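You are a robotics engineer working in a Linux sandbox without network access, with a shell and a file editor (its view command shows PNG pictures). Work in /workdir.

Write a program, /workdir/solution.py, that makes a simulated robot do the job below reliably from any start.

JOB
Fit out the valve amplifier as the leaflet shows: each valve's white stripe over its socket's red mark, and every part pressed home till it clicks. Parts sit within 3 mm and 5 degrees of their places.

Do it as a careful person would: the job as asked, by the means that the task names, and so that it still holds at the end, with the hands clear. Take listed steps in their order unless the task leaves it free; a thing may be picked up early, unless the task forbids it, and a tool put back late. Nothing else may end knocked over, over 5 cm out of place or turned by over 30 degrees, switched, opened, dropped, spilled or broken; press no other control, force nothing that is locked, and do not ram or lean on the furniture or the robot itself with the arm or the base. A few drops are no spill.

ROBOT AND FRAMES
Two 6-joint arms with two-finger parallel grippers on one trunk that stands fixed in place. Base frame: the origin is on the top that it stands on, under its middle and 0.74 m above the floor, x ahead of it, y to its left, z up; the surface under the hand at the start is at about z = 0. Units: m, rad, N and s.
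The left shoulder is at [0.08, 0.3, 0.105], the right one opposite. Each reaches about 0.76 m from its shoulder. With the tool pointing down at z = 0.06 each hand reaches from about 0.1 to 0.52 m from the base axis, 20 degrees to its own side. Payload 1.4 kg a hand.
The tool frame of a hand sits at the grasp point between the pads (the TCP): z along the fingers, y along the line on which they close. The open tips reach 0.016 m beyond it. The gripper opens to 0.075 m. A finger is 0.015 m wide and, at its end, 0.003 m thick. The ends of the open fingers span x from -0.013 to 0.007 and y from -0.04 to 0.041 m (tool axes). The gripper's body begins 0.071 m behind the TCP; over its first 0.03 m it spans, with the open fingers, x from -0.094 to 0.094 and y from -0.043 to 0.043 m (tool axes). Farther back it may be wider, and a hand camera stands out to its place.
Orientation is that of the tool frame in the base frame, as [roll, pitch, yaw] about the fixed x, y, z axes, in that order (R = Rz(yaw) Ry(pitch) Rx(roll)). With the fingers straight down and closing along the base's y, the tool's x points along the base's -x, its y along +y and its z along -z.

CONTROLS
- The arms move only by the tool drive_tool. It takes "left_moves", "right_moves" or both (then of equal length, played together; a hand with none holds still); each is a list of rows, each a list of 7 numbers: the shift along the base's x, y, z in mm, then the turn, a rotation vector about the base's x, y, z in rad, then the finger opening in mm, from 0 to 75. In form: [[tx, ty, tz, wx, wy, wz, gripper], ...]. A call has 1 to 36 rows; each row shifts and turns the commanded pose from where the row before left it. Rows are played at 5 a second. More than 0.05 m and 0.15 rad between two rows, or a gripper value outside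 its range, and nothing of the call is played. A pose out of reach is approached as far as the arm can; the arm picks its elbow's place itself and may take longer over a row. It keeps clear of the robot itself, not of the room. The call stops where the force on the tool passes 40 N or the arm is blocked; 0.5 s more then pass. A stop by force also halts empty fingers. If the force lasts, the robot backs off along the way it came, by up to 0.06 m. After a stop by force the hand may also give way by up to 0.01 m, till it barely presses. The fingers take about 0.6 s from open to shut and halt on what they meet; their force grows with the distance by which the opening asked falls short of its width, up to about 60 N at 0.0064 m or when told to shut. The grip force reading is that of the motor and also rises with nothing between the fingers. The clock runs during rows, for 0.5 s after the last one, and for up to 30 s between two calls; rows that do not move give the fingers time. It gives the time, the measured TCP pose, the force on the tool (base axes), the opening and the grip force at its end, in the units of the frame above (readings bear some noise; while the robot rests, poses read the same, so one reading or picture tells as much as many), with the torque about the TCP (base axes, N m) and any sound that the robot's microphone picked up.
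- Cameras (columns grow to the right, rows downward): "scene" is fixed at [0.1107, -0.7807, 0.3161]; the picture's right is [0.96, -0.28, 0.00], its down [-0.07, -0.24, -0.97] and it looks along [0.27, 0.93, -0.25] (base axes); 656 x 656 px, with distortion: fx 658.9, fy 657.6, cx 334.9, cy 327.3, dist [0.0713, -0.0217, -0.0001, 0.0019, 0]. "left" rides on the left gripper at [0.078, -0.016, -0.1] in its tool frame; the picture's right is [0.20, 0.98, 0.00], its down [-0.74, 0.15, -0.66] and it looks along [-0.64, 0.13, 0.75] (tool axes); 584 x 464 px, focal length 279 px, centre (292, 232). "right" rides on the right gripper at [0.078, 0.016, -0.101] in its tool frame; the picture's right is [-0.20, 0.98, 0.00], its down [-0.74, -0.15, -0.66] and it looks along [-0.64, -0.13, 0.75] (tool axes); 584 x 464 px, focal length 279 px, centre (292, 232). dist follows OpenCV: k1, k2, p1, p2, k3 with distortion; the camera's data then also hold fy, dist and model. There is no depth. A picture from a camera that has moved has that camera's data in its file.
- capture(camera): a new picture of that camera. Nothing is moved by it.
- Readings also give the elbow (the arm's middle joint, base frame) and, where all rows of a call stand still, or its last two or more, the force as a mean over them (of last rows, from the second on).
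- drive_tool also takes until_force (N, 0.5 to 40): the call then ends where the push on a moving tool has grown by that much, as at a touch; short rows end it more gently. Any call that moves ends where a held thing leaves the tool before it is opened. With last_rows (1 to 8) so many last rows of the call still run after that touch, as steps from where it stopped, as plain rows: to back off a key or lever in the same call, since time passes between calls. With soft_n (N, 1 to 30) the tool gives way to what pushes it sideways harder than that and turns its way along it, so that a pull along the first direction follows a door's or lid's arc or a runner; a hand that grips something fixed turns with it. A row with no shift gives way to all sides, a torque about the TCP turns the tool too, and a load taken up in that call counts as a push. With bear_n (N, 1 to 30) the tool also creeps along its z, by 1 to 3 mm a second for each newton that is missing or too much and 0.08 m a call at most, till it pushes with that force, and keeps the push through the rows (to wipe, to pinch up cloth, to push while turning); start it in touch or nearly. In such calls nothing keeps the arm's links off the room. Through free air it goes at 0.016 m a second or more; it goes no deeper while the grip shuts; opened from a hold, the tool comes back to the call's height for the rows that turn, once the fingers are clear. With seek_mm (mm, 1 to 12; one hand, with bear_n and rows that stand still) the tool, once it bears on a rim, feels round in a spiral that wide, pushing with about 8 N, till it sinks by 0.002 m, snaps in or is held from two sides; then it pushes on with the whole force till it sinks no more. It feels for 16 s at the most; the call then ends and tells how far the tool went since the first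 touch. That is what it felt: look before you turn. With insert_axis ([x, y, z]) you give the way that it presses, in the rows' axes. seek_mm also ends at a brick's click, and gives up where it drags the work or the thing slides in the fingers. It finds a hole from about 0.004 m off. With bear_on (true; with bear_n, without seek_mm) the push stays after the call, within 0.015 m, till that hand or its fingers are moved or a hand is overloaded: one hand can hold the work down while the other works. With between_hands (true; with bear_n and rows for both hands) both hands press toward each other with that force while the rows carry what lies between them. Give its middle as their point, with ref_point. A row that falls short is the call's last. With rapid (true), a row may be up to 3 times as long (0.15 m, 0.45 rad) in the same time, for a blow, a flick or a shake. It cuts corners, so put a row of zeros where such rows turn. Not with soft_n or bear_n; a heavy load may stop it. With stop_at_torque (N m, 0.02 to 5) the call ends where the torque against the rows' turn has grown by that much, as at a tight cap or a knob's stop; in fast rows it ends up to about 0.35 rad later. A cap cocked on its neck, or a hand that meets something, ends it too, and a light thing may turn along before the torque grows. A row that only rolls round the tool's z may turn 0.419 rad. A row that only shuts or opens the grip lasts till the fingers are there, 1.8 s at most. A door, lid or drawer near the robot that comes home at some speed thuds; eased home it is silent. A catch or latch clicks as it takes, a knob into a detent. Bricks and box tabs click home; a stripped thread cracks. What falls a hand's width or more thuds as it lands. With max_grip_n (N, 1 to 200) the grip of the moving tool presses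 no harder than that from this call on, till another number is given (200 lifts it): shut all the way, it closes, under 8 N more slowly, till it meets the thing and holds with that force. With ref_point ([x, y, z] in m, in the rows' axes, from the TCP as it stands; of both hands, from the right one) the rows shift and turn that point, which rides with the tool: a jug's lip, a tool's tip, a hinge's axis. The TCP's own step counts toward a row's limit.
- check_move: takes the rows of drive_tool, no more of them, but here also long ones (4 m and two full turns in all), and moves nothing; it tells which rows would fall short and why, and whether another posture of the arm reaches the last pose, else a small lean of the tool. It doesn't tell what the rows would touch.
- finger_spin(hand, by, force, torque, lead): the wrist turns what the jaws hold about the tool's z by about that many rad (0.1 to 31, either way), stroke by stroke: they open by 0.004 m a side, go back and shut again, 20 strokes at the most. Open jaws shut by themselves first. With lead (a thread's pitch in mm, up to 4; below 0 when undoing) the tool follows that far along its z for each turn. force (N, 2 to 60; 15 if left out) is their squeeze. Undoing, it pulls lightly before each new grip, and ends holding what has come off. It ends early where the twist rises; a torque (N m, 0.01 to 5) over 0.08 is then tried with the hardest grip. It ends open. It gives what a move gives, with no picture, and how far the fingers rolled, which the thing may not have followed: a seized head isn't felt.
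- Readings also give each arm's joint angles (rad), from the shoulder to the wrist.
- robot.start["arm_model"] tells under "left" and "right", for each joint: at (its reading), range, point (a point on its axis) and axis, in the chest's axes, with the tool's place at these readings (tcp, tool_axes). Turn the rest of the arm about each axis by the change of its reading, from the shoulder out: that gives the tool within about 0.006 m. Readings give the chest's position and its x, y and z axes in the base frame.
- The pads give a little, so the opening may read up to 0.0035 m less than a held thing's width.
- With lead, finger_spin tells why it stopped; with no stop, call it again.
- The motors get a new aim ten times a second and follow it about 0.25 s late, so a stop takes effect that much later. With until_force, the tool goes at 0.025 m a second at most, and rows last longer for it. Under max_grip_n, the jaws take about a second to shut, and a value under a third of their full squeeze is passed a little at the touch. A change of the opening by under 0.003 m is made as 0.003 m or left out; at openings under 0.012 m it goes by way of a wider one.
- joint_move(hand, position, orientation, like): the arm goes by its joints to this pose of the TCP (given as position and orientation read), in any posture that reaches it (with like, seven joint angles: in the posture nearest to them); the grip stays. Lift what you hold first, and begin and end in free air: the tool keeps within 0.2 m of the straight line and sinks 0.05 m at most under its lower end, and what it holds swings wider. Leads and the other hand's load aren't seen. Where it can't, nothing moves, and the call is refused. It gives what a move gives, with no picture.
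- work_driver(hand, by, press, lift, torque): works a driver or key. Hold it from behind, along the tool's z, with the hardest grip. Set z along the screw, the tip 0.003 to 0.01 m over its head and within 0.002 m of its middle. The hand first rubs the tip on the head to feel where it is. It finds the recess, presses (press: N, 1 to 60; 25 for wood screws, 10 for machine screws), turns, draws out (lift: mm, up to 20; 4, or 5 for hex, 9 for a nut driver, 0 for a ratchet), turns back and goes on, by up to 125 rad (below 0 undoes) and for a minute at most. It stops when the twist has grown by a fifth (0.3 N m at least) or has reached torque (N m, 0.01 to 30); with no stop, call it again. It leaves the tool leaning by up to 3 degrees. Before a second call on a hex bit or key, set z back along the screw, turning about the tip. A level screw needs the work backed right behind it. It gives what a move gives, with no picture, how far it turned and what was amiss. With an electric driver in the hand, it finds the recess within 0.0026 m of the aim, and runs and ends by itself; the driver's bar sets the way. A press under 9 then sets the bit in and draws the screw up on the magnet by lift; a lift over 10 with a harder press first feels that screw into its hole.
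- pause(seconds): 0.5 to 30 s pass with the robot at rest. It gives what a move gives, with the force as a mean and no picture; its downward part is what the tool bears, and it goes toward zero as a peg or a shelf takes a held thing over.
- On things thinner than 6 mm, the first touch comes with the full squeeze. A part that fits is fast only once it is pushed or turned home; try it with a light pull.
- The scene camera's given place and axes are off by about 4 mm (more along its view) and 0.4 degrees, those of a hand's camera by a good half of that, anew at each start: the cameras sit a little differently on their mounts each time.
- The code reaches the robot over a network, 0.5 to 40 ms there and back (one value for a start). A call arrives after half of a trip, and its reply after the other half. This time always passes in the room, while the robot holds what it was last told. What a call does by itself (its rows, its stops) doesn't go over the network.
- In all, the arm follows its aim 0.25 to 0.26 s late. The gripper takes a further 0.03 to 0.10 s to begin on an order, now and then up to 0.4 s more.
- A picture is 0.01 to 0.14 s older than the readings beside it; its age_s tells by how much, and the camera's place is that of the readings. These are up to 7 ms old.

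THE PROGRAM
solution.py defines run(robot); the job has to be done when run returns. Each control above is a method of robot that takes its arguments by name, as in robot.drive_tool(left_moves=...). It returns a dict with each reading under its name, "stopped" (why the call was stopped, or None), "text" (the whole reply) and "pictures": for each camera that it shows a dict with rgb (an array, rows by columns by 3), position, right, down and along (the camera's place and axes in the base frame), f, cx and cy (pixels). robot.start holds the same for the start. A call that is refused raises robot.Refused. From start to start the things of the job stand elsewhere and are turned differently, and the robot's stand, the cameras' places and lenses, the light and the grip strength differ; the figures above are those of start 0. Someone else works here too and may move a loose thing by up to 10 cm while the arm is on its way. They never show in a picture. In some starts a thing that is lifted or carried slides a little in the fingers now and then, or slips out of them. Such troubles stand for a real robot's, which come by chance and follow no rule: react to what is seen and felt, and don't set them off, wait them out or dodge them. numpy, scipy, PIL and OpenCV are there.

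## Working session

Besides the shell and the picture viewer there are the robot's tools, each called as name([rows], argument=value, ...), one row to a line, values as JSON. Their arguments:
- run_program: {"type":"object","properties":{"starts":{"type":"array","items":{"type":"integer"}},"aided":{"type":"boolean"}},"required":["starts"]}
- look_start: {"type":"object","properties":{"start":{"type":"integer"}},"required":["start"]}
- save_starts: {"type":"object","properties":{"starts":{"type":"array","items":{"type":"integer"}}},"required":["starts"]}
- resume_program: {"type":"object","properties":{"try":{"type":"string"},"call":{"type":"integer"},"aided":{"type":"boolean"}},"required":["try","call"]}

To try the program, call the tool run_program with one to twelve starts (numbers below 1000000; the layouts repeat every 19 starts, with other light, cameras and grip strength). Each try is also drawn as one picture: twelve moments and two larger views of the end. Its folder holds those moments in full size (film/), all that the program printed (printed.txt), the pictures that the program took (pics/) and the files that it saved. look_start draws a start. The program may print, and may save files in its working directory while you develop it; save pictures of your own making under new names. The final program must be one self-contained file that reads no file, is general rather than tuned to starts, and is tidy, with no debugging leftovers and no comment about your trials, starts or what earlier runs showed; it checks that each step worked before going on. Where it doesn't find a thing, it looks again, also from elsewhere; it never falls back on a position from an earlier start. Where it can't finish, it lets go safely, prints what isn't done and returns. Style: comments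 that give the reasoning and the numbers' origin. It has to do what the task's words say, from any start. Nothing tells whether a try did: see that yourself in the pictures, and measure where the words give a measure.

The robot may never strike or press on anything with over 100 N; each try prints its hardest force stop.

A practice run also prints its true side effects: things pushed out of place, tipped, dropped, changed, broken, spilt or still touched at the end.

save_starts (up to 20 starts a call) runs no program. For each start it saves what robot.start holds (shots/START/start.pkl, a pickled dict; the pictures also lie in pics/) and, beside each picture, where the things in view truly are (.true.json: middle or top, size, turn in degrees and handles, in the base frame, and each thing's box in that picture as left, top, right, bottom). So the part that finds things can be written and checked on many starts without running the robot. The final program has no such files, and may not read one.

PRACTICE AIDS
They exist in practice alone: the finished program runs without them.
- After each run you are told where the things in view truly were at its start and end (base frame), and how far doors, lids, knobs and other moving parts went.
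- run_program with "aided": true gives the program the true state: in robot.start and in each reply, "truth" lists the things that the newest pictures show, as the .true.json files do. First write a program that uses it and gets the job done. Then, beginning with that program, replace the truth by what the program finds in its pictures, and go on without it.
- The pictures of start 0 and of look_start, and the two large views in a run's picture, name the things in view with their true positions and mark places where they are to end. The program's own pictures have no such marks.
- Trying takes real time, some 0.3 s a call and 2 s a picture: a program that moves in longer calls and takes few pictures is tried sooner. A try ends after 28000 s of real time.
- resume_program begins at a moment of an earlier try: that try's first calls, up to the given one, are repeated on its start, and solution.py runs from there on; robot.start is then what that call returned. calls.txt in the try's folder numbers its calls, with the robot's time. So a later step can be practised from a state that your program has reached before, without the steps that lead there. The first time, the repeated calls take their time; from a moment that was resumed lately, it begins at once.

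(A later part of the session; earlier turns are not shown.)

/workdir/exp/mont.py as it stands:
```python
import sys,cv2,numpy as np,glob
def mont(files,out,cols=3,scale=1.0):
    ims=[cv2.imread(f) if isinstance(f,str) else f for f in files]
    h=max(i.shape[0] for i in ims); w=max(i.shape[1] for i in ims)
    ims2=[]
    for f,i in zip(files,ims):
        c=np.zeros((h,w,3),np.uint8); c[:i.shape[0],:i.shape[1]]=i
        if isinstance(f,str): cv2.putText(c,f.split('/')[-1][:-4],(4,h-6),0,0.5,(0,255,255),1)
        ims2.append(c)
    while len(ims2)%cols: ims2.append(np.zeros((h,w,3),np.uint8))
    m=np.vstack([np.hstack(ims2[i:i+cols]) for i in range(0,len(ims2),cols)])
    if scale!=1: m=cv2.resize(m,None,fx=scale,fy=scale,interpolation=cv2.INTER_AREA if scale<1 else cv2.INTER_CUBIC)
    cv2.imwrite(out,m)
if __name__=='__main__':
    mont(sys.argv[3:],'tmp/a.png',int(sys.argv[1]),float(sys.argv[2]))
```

View /workdir/tmp/a.png

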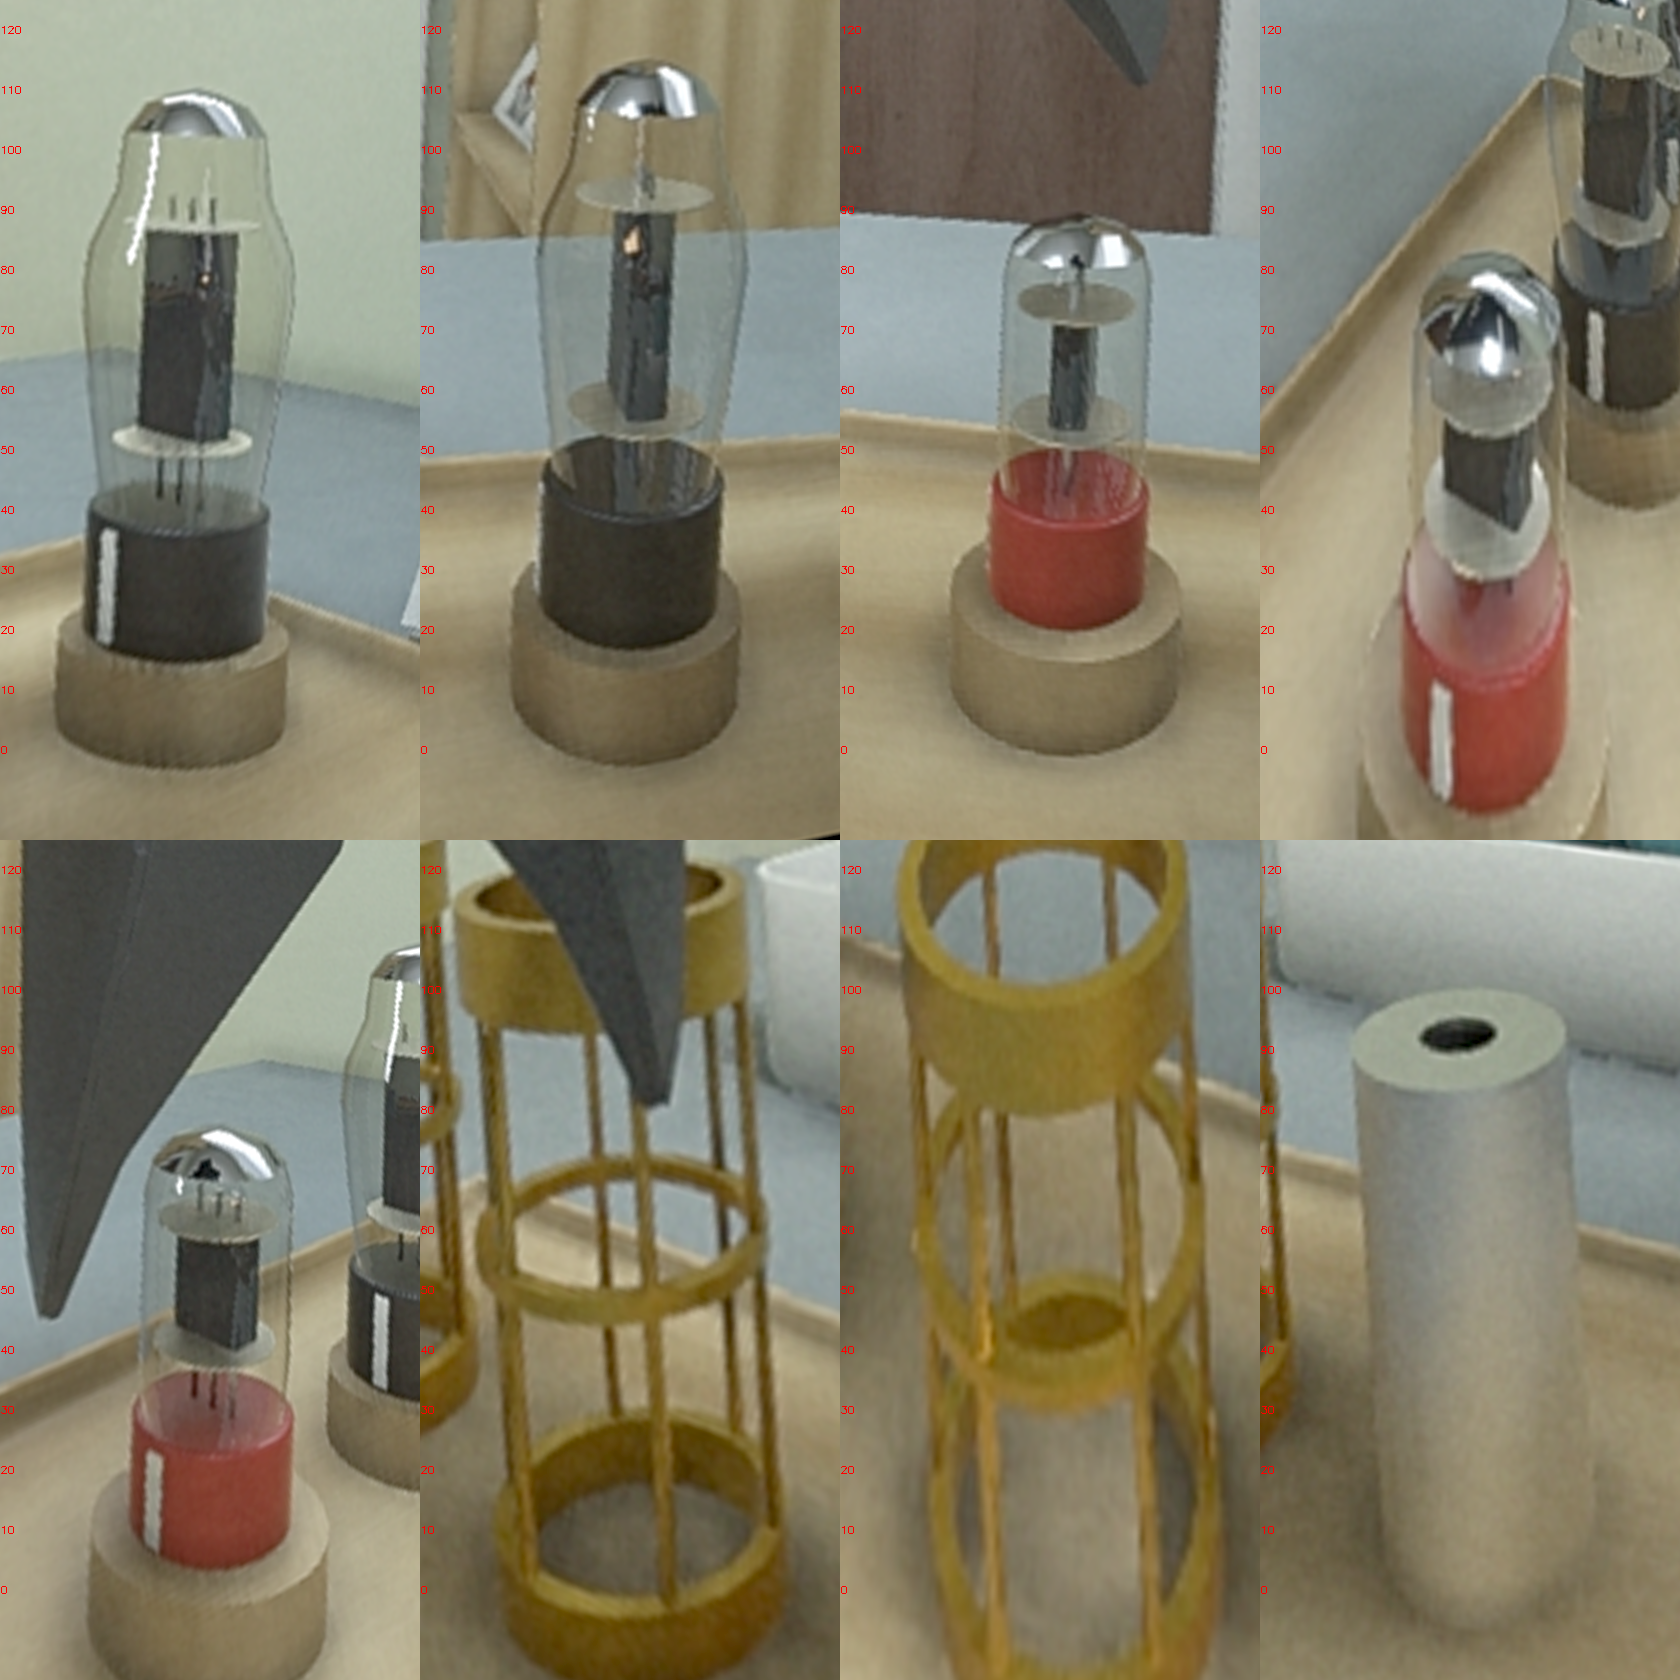

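```bash
mkdir -p /workdir/src; cd /workdir; cat > src/a_geometry.py <<'EOF'
import math

import cv2
import numpy as np
from scipy.spatial.transform import Rotation

MM = 0.001
DEG = math.pi / 180
UP = np.array([0.0, 0.0, 1.0])


# ---------------------------------------------------------------- geometry
# A pose is a 4 x 4 matrix that takes a thing's own coordinates to its parent's.

def pose(position=(0, 0, 0), turn=None):
    out = np.eye(4)
    out[:3, 3] = position
    if turn is not None:
        out[:3, :3] = turn
    return out


def inverse(a):
    return pose(-a[:3, :3].T @ a[:3, 3], a[:3, :3].T)


def apply(a, points):
    return np.asarray(points) @ a[:3, :3].T + a[:3, 3]


def turn_by(vector):
    return cv2.Rodrigues(np.array(vector, float))[0]


def turn_vector(turn):
    return Rotation.from_matrix(turn).as_rotvec()


def about_z(angle):
    return turn_by([0, 0, angle])


def upright(x, y, z=0.0, yaw=0.0):
    return pose([x, y, z], about_z(yaw))


def yaw_of(a):
    return math.atan2(a[1, 0] - a[0, 1], a[0, 0] + a[1, 1])


def lean_of(a):
    return math.acos(min(1.0, a[2, 2]))


def wrap(angle):
    return (angle + math.pi) % (2 * math.pi) - math.pi


def length(v):
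    return np.linalg.norm(v, axis=-1)


def unit(v):
    return v / np.maximum(length(v), 1e-12)[..., None]


def nudge(step):
    """The pose that shifts by step[:3] and turns by the rotation vector step[3:]."""
    return pose(step[:3], turn_by(step[3:]))


def step_between(a, b):
    """The step, in a's own axes, for which a @ nudge(step) is b."""
    d = inverse(a) @ b
    return np.r_[d[:3, 3], turn_vector(d[:3, :3])]


class Solid:
    """An upright cylinder (one half width) or box (two) standing on the origin of its pose."""

    def __init__(self, place, half, height):
        self.place, self.half, self.height = place, np.atleast_1d(half), height

    def moved(self, by):
        return Solid(by @ self.place, self.half, self.height)

    def distance(self, points):
        p = (points - self.place[:3, 3]) @ self.place[:3, :3]
        rise = np.abs(p[..., 2] - self.height / 2) - self.height / 2
        if len(self.half) == 1:
            over = np.stack([np.hypot(p[..., 0], p[..., 1]) - self.half[0], rise], -1)
        else:
            over = np.concatenate([np.abs(p[..., :2]) - self.half, rise[..., None]], -1)
        return length(np.maximum(over, 0)) + np.minimum(over.max(-1), 0)

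    def hides(self, eye, points):
        """Which points lie behind the solid. One on its near surface does not."""
        back = inverse(self.place)
        start = apply(back, eye)
        ray = apply(back, points) - start
        ray = np.where(np.abs(ray) < 1e-9, 1e-9, ray)
        spans = [(-start[2] / ray[:, 2], (self.height - start[2]) / ray[:, 2])]
        if len(self.half) == 1:
            a, b = (ray[:, :2] ** 2).sum(1), ray[:, :2] @ start[:2]
            root = np.sqrt(np.maximum(b * b - a * (start[:2] @ start[:2] - self.half[0] ** 2), 0))
            spans.append(((-b - root) / a, (-b + root) / a))
        else:
            spans += [((-self.half[i] - start[i]) / ray[:, i], (self.half[i] - start[i]) / ray[:, i])
                      for i in (0, 1)]
        enter = np.maximum(np.max([np.minimum(*s) for s in spans], 0), 0)
        leave = np.minimum(np.min([np.maximum(*s) for s in spans], 0), 1)
        return (leave - enter) * length(ray) > 1.5 * MM


def cylinder(x, y, radius, low, high):
    """In millimetres, as are the other shapes of the things."""
    return Solid(upright(x * MM, y * MM, low * MM), radius * MM, (high - low) * MM)


def box(x, y, half_x, half_y, low, high):
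    return Solid(upright(x * MM, y * MM, low * MM), [half_x * MM, half_y * MM], (high - low) * MM)


def hidden(solids, eye, points):
    out = np.zeros(len(points), bool)
    for solid in solids:
        out |= solid.hides(eye, points)
    return out
EOF
cat > src/b_edges.py <<'EOF'


# ---------------------------------------------------------------- fitting shapes to pictures
# The arms' readings are some millimetres and degrees off, but a hand's camera is rigid with its
# fingers. So whatever has to be exact is measured from that camera, by laying the known outline
# of a thing over the edges in the picture.

# What the inner side of an edge has more of than the outer side, as weights on red, green, blue.
ANY = np.zeros(3)
LIGHT = np.array([1, 1, 1]) / 3
DARK = -LIGHT
RED = np.array([1, -0.7, -0.3])
BLUE = np.array([-0.8, -0.2, 1])
YELLOW = np.array([0.6, 0.4, -1])


class Outline:
    """Points on the edges of a thing as seen from an eye, in the thing's own frame.

    Each has the normal of the plane through the eye and the edge, pointing to the outer side,
    the colour of the inner side and a weight. Shapes are given in millimetres.
    """

    def __init__(self, eye):
        self.eye, self.rows = np.asarray(eye) / MM, []

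    def add(self, points, normals, colour, weight):
        n = len(points)
        self.rows.append(np.c_[points * MM, unit(normals), np.tile(colour, (n, 1)), np.full(n, weight)])

    def curve(self, points, tangents, outward, colour, weight):
        normals = np.cross(tangents, points - self.eye)
        self.add(points, normals * np.sign((normals * outward).sum(-1))[:, None], colour, weight)

    def line(self, a, b, outward, colour=ANY, weight=1.0, pitch=3.0):
        a, b = np.array(a, float), np.array(b, float)
        n = max(2, int(length(b - a) / pitch))
        self.curve(a + np.outer((np.arange(n) + 0.5) / n, b - a), b - a, outward, colour, weight)

    def ring(self, centre, radius, colour=ANY, weight=1.0, half=None, pitch=2.0):
        """A level circle; half is "near" or "far" for a rim whose other half is another edge."""
        n = max(10, int(2 * math.pi * radius / pitch))
        angle = 2 * math.pi * (np.arange(n) + 0.5) / n
        out = np.c_[np.cos(angle), np.sin(angle), np.zeros(n)]
        if half:
            facing = out @ (self.eye - centre) > radius
            out = out[facing == (half == "near")]
        self.curve(centre + radius * out, np.cross(UP, out), out, colour, weight)

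    def flanks(self, centre, profile, colour=ANY, weight=1.0, pitch=2.0):
        """The two sides of a turned shape, whose profile is a list of (height, radius)."""
        eye = self.eye - [*centre, 0]
        for (z0, r0), (z1, r1) in zip(profile, profile[1:]):
            n = max(1, int(math.hypot(z1 - z0, r1 - r0) / pitch))
            share = (np.arange(n) + 0.5) / n
            z, r, slope = z0 + share * (z1 - z0), r0 + share * (r1 - r0), (r1 - r0) / (z1 - z0)
            cosine = (r - slope * (z - eye[2])) / max(math.hypot(eye[0], eye[1]), 1e-6)
            seen = np.abs(cosine) < 1
            z, r = z[seen], r[seen]
            for side in (-1, 1):
                angle = math.atan2(eye[1], eye[0]) + side * np.arccos(cosine[seen])
                c, s = np.cos(angle), np.sin(angle)
                self.add(np.c_[centre[0] + r * c, centre[1] + r * s, z],
                         np.c_[c, s, np.full(len(z), -slope)], colour, weight)

    def table(self, solids=()):
        """Rows of point, normal, colour and weight, less those behind the solids."""
        rows = np.vstack(self.rows)
        return rows[~hidden(solids, self.eye * MM, rows[:, :3])]


class Picture:
    def __init__(self, data):
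        self.rgb = data["rgb"].astype(np.float32)
        self.smooth = cv2.GaussianBlur(self.rgb, (0, 0), 0.7)
        self.height, self.width = self.rgb.shape[:2]
        self.focal = np.array([data["f"], data.get("fy", data["f"])])
        self.centre = np.array([data["cx"], data["cy"]]) - 0.5
        self.bend = np.asarray(data.get("dist", [0, 0]))[:2]
        axes = Rotation.from_matrix(np.array([data["right"], data["down"], data["along"]]).T)
        self.read = pose(data["position"], axes.as_matrix())
        self.open = np.ones((self.height, self.width), np.uint8)

    def pixels(self, points):
        """Where points, given in the camera's frame, show; far outside for those behind it."""
        depth = points[..., 2:]
        flat = np.clip(points[..., :2] / np.maximum(depth, 1e-6), -1.5, 1.5)
        r2 = (flat ** 2).sum(-1, keepdims=True)
        flat = flat * (1 + self.bend[0] * r2 + self.bend[1] * r2 ** 2)
        return np.where(depth > 0.01, flat * self.focal + self.centre, -999.0)

    def rays(self, pixels):
        flat = bent = (np.asarray(pixels, float) - self.centre) / self.focal
        for _ in range(4):
            r2 = (flat ** 2).sum(-1, keepdims=True)
            flat = bent / (1 + self.bend[0] * r2 + self.bend[1] * r2 ** 2)
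        return np.concatenate([flat, np.ones_like(flat[..., :1])], -1)

    def shows(self, pixels, border=4):
        x, y = np.rint(pixels[..., 0]).astype(int), np.rint(pixels[..., 1]).astype(int)
        inside = (x >= border) & (y >= border) & (x < self.width - border) & (y < self.height - border)
        return inside & (self.open[np.clip(y, 0, self.height - 1), np.clip(x, 0, self.width - 1)] > 0)

    def sample(self, pixels, image=None):
        image = self.smooth if image is None else image
        count = pixels[..., 0].size
        grid = np.zeros((-(-count // 256) * 256 + 256, 2), np.float32)
        grid[:count] = pixels.reshape(-1, 2)
        out = cv2.remap(image, grid.reshape(-1, 256, 2), None, cv2.INTER_LINEAR,
                        borderMode=cv2.BORDER_REPLICATE)
        return out.reshape(len(grid), -1)[:count].reshape(pixels.shape[:-1] + image.shape[2:])


class EdgeSearch:
    """The edges that a picture shows across an outline, within reach pixels of each of its points."""

    STEP = 0.5

    def __init__(self, picture, table, place, reach):
        pixels = picture.pixels(apply(place, table[:, :3]))
        seen = picture.shows(pixels)
        table, self.pixels = table[seen], pixels[seen]
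        self.picture, self.points, self.weight = picture, table[:, :3], table[:, 9]
        self.normals = unit((table[:, 3:6] @ place[:3, :3].T)[:, :2])
        count = int(reach / self.STEP) + 3
        self.offsets = self.STEP * np.arange(-count, count + 1)
        across = self.pixels[:, None] + self.offsets[:, None] * self.normals[:, None]
        along = (self.normals[:, ::-1] * [0.8, -0.8])[:, None]
        colours = sum(picture.sample(across + k * along) for k in (-1, 0, 1)) / 3
        fall = colours[:, :-2] - colours[:, 2:]
        keyed = (fall * table[:, None, 6:9]).sum(-1)
        free = ~table[:, 6:9].any(1)
        keyed[free] = length(fall[free]) / math.sqrt(3)
        self.offsets = self.offsets[1:-1]
        left, mid, right = keyed[:, :-2], keyed[:, 1:-1], keyed[:, 2:]
        peak = (mid > left) & (mid >= right) & picture.shows(across[:, 2:-2], 1)
        # Contrast counts against the brightness there, so that shade does not matter; it levels
        # off, so that one glaring edge does not outvote the right one.
        contrast = np.maximum(mid / (colours[:, 2:-2].mean(-1) + 40) - 0.012, 0) * peak
        strength = contrast ** 2 / (contrast ** 2 + 0.04 ** 2) * (1 + np.minimum(contrast, 0.3))
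        exact = self.offsets[1:-1] + self.STEP * (right - left) / np.maximum(2 * (2 * mid - left - right), 1e-6)
        best = np.argsort(-strength, axis=1)[:, :2 + int(reach / 2)]
        self.strength = np.take_along_axis(strength, best, 1)
        self.found = np.take_along_axis(np.clip(exact, -99, 99), best, 1)

    def shift(self, place):
        return ((self.picture.pixels(apply(place, self.points)) - self.pixels) * self.normals).sum(1)

    def pull(self, shift, blur):
        """For each point, how far off its likeliest edges lie, and how far to trust that (0 to 1)."""
        gap = self.found - shift[:, None]
        votes = self.strength * np.exp(-0.5 * (gap / blur) ** 2)
        total = votes.sum(1)
        return (votes * gap).sum(1) / np.maximum(total, 1e-9), total / (total + 0.15)

    def slopes(self, place):
        """How each point's shift grows with a nudge of the thing."""
        p = apply(place, self.points)
        flat = self.normals * self.picture.focal / p[:, 2:]
        push = np.c_[flat, -(flat * p[:, :2]).sum(1) / p[:, 2]] @ place[:3, :3]
        return np.c_[push, np.cross(self.points, push)]

    def score(self, shift, blur):
        votes = self.strength * np.exp(-0.5 * ((self.found - shift[..., None]) / blur) ** 2)
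        return np.minimum(votes.max(-1), 1) @ self.weight


class Fit:
    """A thing's pose in a camera's frame, the covariance of a nudge of it, and how well it fits."""

    def __init__(self, place, spread, found, expected):
        self.place, self.spread, self.found = place, spread, found
        self.share = found / max(expected, 1e-6)


# The edges' errors are not independent, so each is counted as if it were this many pixels off.
EDGE_NOISE = 1.0


def fit_outline(picture, outline, start, spread, prior=None, blurs=(3.0, 1.5, 0.8, 0.6)):
    """Moves a thing from start till its outline lies on the picture's edges.

    outline(eye) gives the table of edges. The prior pose (start, if none) with its covariance
    holds what the picture leaves open.
    """
    place, prior = start, start if prior is None else prior
    stiffness = information = np.linalg.inv(spread)
    for blur in blurs:
        search = EdgeSearch(picture, outline(inverse(place)[:3, 3]), place, 2.5 * blur + 1)
        if len(search.points) < 8:
            return Fit(start, spread, 0.0, 1.0)
        for _ in range(5):
            gap, trust = search.pull(search.shift(place), blur)
            slopes = search.slopes(place)
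            weight = search.weight * trust / max(EDGE_NOISE, blur) ** 2
            information = stiffness + slopes.T @ (weight[:, None] * slopes)
            drive = slopes.T @ (weight * gap) + stiffness @ step_between(place, prior)
            place = place @ nudge(np.linalg.solve(information, drive))
    return Fit(place, np.linalg.inv(information), search.score(search.shift(place), 0.8), search.weight.sum())


def search_outline(picture, outline, start, spread, tries=3):
    """Like fit_outline, for a start that may be farther off than the edges are apart.

    Poses are drawn from the prior, scored against the edges, and the best few are fitted.
    """
    table = outline(inverse(start)[:3, 3])
    table = table[::1 + len(table) // 250]
    probe = EdgeSearch(picture, table, start, 1)
    if len(probe.points) < 8:
        return Fit(start, spread, 0.0, 1.0)
    root = np.linalg.cholesky(spread)
    reach = float(np.clip(2.5 * np.median(length(probe.slopes(start) @ root)), 4, 30))
    search = EdgeSearch(picture, table, start, reach)
    slopes = search.slopes(start) @ root
    draws = np.random.default_rng(0).normal(size=(1500, 6))
    draws[0] = 0
    shifts = draws @ slopes.T
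    scores = search.score(shifts, max(1.2, reach / 12)) / search.weight.sum() - 0.002 * (draws ** 2).sum(1)
    fits = []
    for _ in range(tries):
        best = int(np.argmax(scores))
        fits.append(fit_outline(picture, outline, start @ nudge(root @ draws[best]), spread, start,
                                (2.0, 1.2, 0.8, 0.6)))
        scores[np.abs(shifts - shifts[best]).mean(1) < max(1.5, reach / 10)] = -1
    return max(fits, key=lambda fit: fit.found * fit.share)


def spread_of(shift, turn):
    """A covariance from deviations in millimetres and degrees, each one number or three."""
    return np.diag(np.r_[np.ones(3) * shift * MM, np.ones(3) * turn * DEG] ** 2)
EOF
cat > exp/lib.py <<'EOF'
import glob,sys,pickle
sys.path.insert(0,'/workdir/exp')
from mont import mont
for _f in sorted(glob.glob('/workdir/src/[a-z]_*.py')):
    exec(compile(open(_f).read(),_f,'exec'))
np.set_printoptions(precision=3,suppress=True,linewidth=200)
def overlay(picture,items,S=2,crop=None,flip=False,gamma=0.7):
    im=cv2.resize(((picture.rgb[...,::-1]/255)**gamma*255).astype(np.uint8),None,fx=S,fy=S,interpolation=cv2.INTER_CUBIC)
    allp=[]
    for table,place in items:
        s=EdgeSearch(picture,table,place,3)
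        if not len(s.points): continue
        gap,tr=s.pull(s.shift(place),0.8)
        for p,t in zip(s.pixels,tr):
            cv2.circle(im,tuple(np.rint(((p+0.5)*S-0.5)*8).astype(int)),8,(0,255,0) if t>0.6 else (0,0,255),-1,cv2.LINE_AA,3)
        allp.append(s.pixels)
    if crop is True and allp:
        p=np.vstack(allp); lo=np.maximum(p.min(0)-12,0); hi=p.max(0)+12; crop=(*lo,*hi)
    if crop not in (None,True):
        x0,y0,x1,y1=[int(c*S) for c in crop]; im=im[y0:y1,x0:x1]
    return np.ascontiguousarray(im[::-1,::-1]) if flip else im
EOF
cat > exp/cal_amp.py <<'EOF'
from lib import *
from scipy.optimize import least_squares
G=dict(sp=70,deck=47.,top=62.,R=21.5,r=16.3,a1=5.55,a2=6.35,y1=-6.0,y2=6.0,b1=4.74,b2=5.44,c1=-5.07,c2=5.12,h1=1.6,h2=2.3,m0=-15,m1=-20.5,n0=-12,n1=-15.3,mw=1.2,
 cin=104.,cout=115.,ctop=49.,cf=-83.,cb=87.,df=-81.,db=86.,sx=37.,sy=-54.,sr=2.5,st=62.,capy=62.,capr=13.,capt=85.,
 tx0=24.,tx1=90.,ty0=47.,ty1=83.,tt=96.,lb0=-81.5,lb1=-54.5,lv0=58.,lv1=85.5,ly0=-67.,ly1=-62.5,floor=0.)
def outline(g,eye,keep=None):
    globals().update(g); o=Outline(eye); tags=[]
    def tag(n): tags.extend([n]*(len(o.rows)-len(tags)))
    for x,rad,holes,mk in [(-sp,R,(a1,a2,y1,y2),(m0,m1)),(0,r,(b1,b2,c1,c2),(n0,n1)),(sp,R,(a1,a2,y1,y2),(m0,m1))]:
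        o.ring(np.array([x,0,top]),rad,LIGHT,half='far'); tag('sock_far')
        o.ring(np.array([x,0,deck]),rad,LIGHT,half='near'); tag('sock_foot')
        o.flanks((x,0),[(deck,rad),(top,rad)],LIGHT); tag('sock_flank')
        for s in (-1,1):
            o.ring(np.array([x+s*holes[0],holes[2],top]),h1,DARK); o.ring(np.array([x+s*holes[1],holes[3],top]),h2,DARK); tag('holes')
            o.line([x+s*mw,mk[0],top],[x+s*mw,mk[1],top],[s,0,0],DARK,pitch=1.5); tag('mark')
    for s in (-1,1):
        o.line([s*cin,-76,ctop if s*o.eye[0]>cin else deck],[s*cin,80,ctop if s*o.eye[0]>cin else deck],[-s,0,0],RED); tag('cheek_in')
        if s*o.eye[0]<cout: o.line([s*cout,-76,ctop],[s*cout,80,ctop],[s,0,0],RED); tag('cheek_out')
        else: o.line([s*cout,-76,floor],[s*cout,80,floor],[s,0,0],RED); tag('cheek_foot')
        if o.eye[1]>cf: o.line([s*106,cf,ctop],[s*113,cf,ctop],[0,-1,0],RED,pitch=2); tag('cheek_f')
        if o.eye[1]<cb: o.line([s*106,cb,ctop],[s*113,cb,ctop],[0,1,0],RED,pitch=2); tag('cheek_b')
        o.ring(np.array([s*sx,sy,st]),sr,ANY); tag('shaft')
        if o.eye[1]<ty1: o.line([s*(tx0+4),ty1,tt],[s*(tx1-4),ty1,tt],[0,1,0],DARK); tag('t_back')
        if o.eye[1]>ty0: o.line([s*(tx0+4),ty0,tt],[s*(tx1-4),ty0,tt],[0,-1,0],DARK); tag('t_front')
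        else: o.line([s*(tx0+4),ty0,deck],[s*(tx1-4),ty0,deck],[0,-1,0],DARK); tag('t_foot')
        if s*o.eye[0]<tx1: o.line([s*tx1,ty0+4,tt],[s*tx1,ty1-4,tt],[s,0,0],DARK); tag('t_out')
        if s*o.eye[0]>tx0: o.line([s*tx0,ty0+4,tt],[s*tx0,ty1-4,tt],[-s,0,0],DARK); tag('t_in')
    o.line([-100,df,deck],[100,df,deck],[0,-1,0],DARK); tag('deck_f')
    o.line([-100,db,deck],[100,db,deck],[0,1,0],DARK); tag('deck_b')
    o.ring(np.array([0,capy,capt]),capr,BLUE,half='far'); o.ring(np.array([0,capy,deck]),capr,BLUE,half='near'); o.flanks((0,capy),[(deck,capr),(capt,capr)],BLUE); tag('cap')
    for x0,x1 in ((lb0,lb1),(lv0,lv1)):
        o.line([x0,ly0,deck],[x1,ly0,deck],[0,-1,0],LIGHT); o.line([x0,ly1,deck],[x1,ly1,deck],[0,1,0],LIGHT); tag('label')
        o.line([x0,ly0+1,deck],[x0,ly1-1,deck],[-1,0,0],LIGHT); o.line([x1,ly0+1,deck],[x1,ly1-1,deck],[1,0,0],LIGHT); tag('label_end')
    sol=[cylinder(-sp,0,R-.3,deck,top),cylinder(sp,0,R-.3,deck,top),cylinder(0,0,r-.3,deck,top),cylinder(0,capy,capr-.3,deck,capt)]+[box(s*(tx0+tx1)/2,(ty0+ty1)/2,(tx1-tx0)/2,(ty1-ty0)/2,deck,tt) for s in (-1,1)]
    return o,sol,np.concatenate([[t]*len(rw) for t,rw in zip(tags,o.rows)])
V=pickle.load(open('tmp/amp_views.pkl','rb'))[:10]
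pics=[];places=[]
for rgb,Rm,t in V:
    p=Picture(dict(rgb=rgb,f=279.1,cx=292,cy=232,right=[1,0,0],down=[0,1,0],along=[0,0,1],position=[0,0,0]))
    cv2.fillPoly(p.open,[np.array([(212,175),(45,322),(85,464),(500,464),(500,380),(370,198),(340,260),(340,345),(175,370)])],0)
    t=(t-[0,0,0.062])*70/68+[0,0,0.062]
    pics.append(p); places.append(inverse(pose(t,Rm)))
free=[k for k in G if k not in ('sp','top','y1','floor')]
for blur in (2.5,2,1.5,1.0,0.8,0.6,0.6):
  for it in range(2):
    n=len(free); H=np.zeros((n+6*len(pics),)*2); b=np.zeros(len(H)); stat={}
    for i,(p,pl) in enumerate(zip(pics,places)):
        eye=inverse(pl)[:3,3]; o,sol,tags=outline(G,eye); rows=np.vstack(o.rows)
        vis=~hidden(sol,eye,rows[:,:3])&p.shows(p.pixels(apply(pl,rows[:,:3])))
        s=EdgeSearch(p,rows[vis],pl,2.5*blur+1); gap,tr=s.pull(s.shift(pl),blur); Sl=s.slopes(pl)
        J=np.zeros((len(gap),len(H))); J[:,n+6*i:n+6*i+6]=Sl
        for j,k in enumerate(free):
            g=dict(G); g[k]+=1e-4; r2=np.vstack(outline(g,eye)[0].rows)
            if len(r2)==len(rows): J[:,j]=((r2[vis,:3]-rows[vis,:3])*Sl[:,:3]).sum(1)/1e-4
        H+=J.T@(tr[:,None]*J); b+=J.T@(tr*gap)
        for t,g_,t_ in zip(tags[vis],gap,tr): stat.setdefault(t,[]).append((g_,t_))
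    H[range(n),range(n)]+=0.5
    d=np.linalg.solve(H,b)
    for j,k in enumerate(free): G[k]+=d[j]
    places=[pl@nudge(d[n+6*i:n+6*i+6]) for i,pl in enumerate(places)]
print({k:round(float(v),2) for k,v in G.items()})
for t,v in stat.items():
    v=np.array(v); ok=v[:,1]>0.5; print(t,len(v),'%.2f'%ok.mean(),'%.2f %.2f'%(v[ok,0].mean(),v[ok,0].std()) if ok.any() else '')
ims=[]
for i in (0,4,6,7):
    eye=inverse(places[i])[:3,3]; o,sol,_=outline(G,eye); ims.append(overlay(pics[i],[(o.table(sol),places[i])],S=1.8,crop=(40,0,560,300)))
mont(ims,'tmp/a.png',2)
EOF
cd /workdir; PYTHONPATH=exp python3 exp/cal_amp.py
```

```text
Traceback (most recent call last):
  File "/workdir/exp/cal_amp.py", line 1, in <module>
    from lib import *
  File "/workdir/exp/lib.py", line 3, in <module>
    from mont import mont
  File "/workdir/exp/mont.py", line 1, in <module>
    import sys,cv2,numpy as np,glob
ModuleNotFoundError: No module named 'cv2'
```

View /workdir/tmp/a.png

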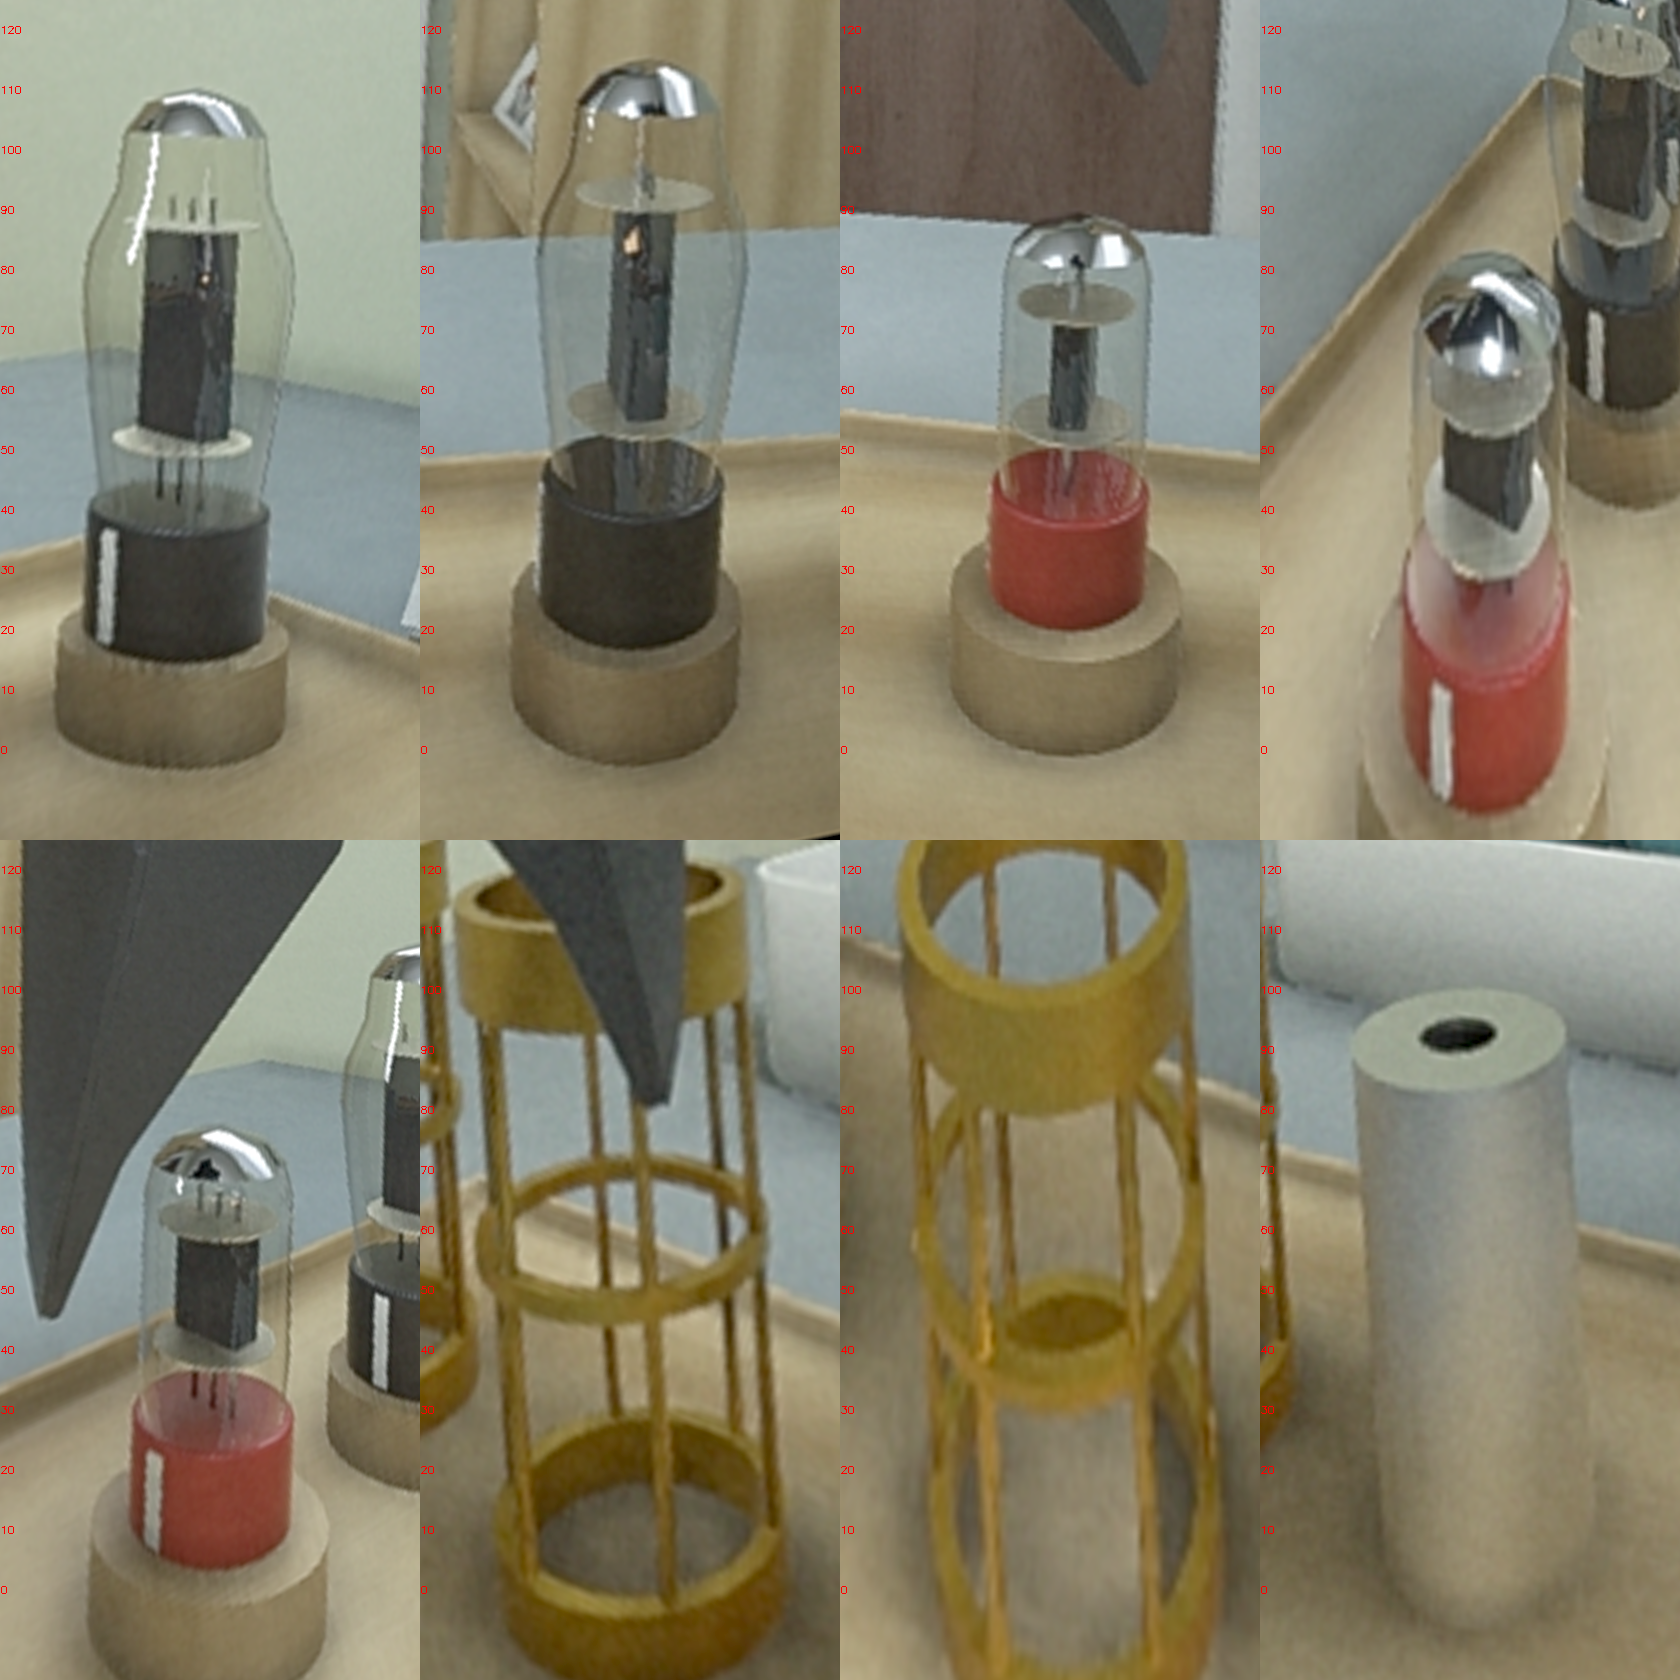

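```bash
cd /workdir; python3 exp/cal_amp.py
```

```text
{'sp': 70.0, 'deck': 45.44, 'top': 62.0, 'R': 21.29, 'r': 16.19, 'a1': 5.56, 'a2': 6.39, 'y1': -6.0, 'y2': 6.46, 'b1': 4.72, 'b2': 5.43, 'c1': -4.64, 'c2': 5.52, 'h1': 1.48, 'h2': 2.1, 'm0': -15.0, 'm1': -20.5, 'n0': -12.0, 'n1': -15.3, 'mw': 1.18, 'cin': 105.91, 'cout': 117.92, 'ctop': 44.91, 'cf': -82.88, 'cb': 91.22, 'df': -81.13, 'db': 89.2, 'sx': 37.05, 'sy': -53.38, 'sr': 2.13, 'st': 61.16, 'capy': 65.69, 'capr': 13.79, 'capt': 88.28, 'tx0': 23.9, 'tx1': 88.98, 'ty0': 48.48, 'ty1': 85.19, 'tt': 95.37, 'lb0': -83.05, 'lb1': -56.36, 'lv0': 60.31, 'lv1': 86.6, 'ly0': -65.44, 'ly1': -61.35, 'floor': 0.0}
sock_far 980 1.00 -0.23 0.23
sock_foot 732 0.95 0.10 0.24
sock_flank 438 0.95 0.27 0.38
holes 1150 1.00 -0.01 0.34
mark 151 1.00 -0.00 0.28
cheek_in 714 0.95 0.00 0.23
cheek_out 754 0.93 0.00 0.19
cheek_b 24 0.46 0.05 0.19
shaft 170 0.99 0.01 0.22
t_back 286 0.85 0.01 0.36
t_foot 353 0.60 -0.07 0.40
t_out 105 0.86 -0.03 0.40
deck_f 264 0.95 -0.01 0.23
deck_b 51 0.96 -0.09 0.32
cap 793 0.89 -0.03 0.44
label 161 0.93 0.04 0.49
label_end 39 1.00 -0.01 0.38
t_in 33 0.91 0.11 0.43
cheek_f 6 1.00 -0.04 0.24
```

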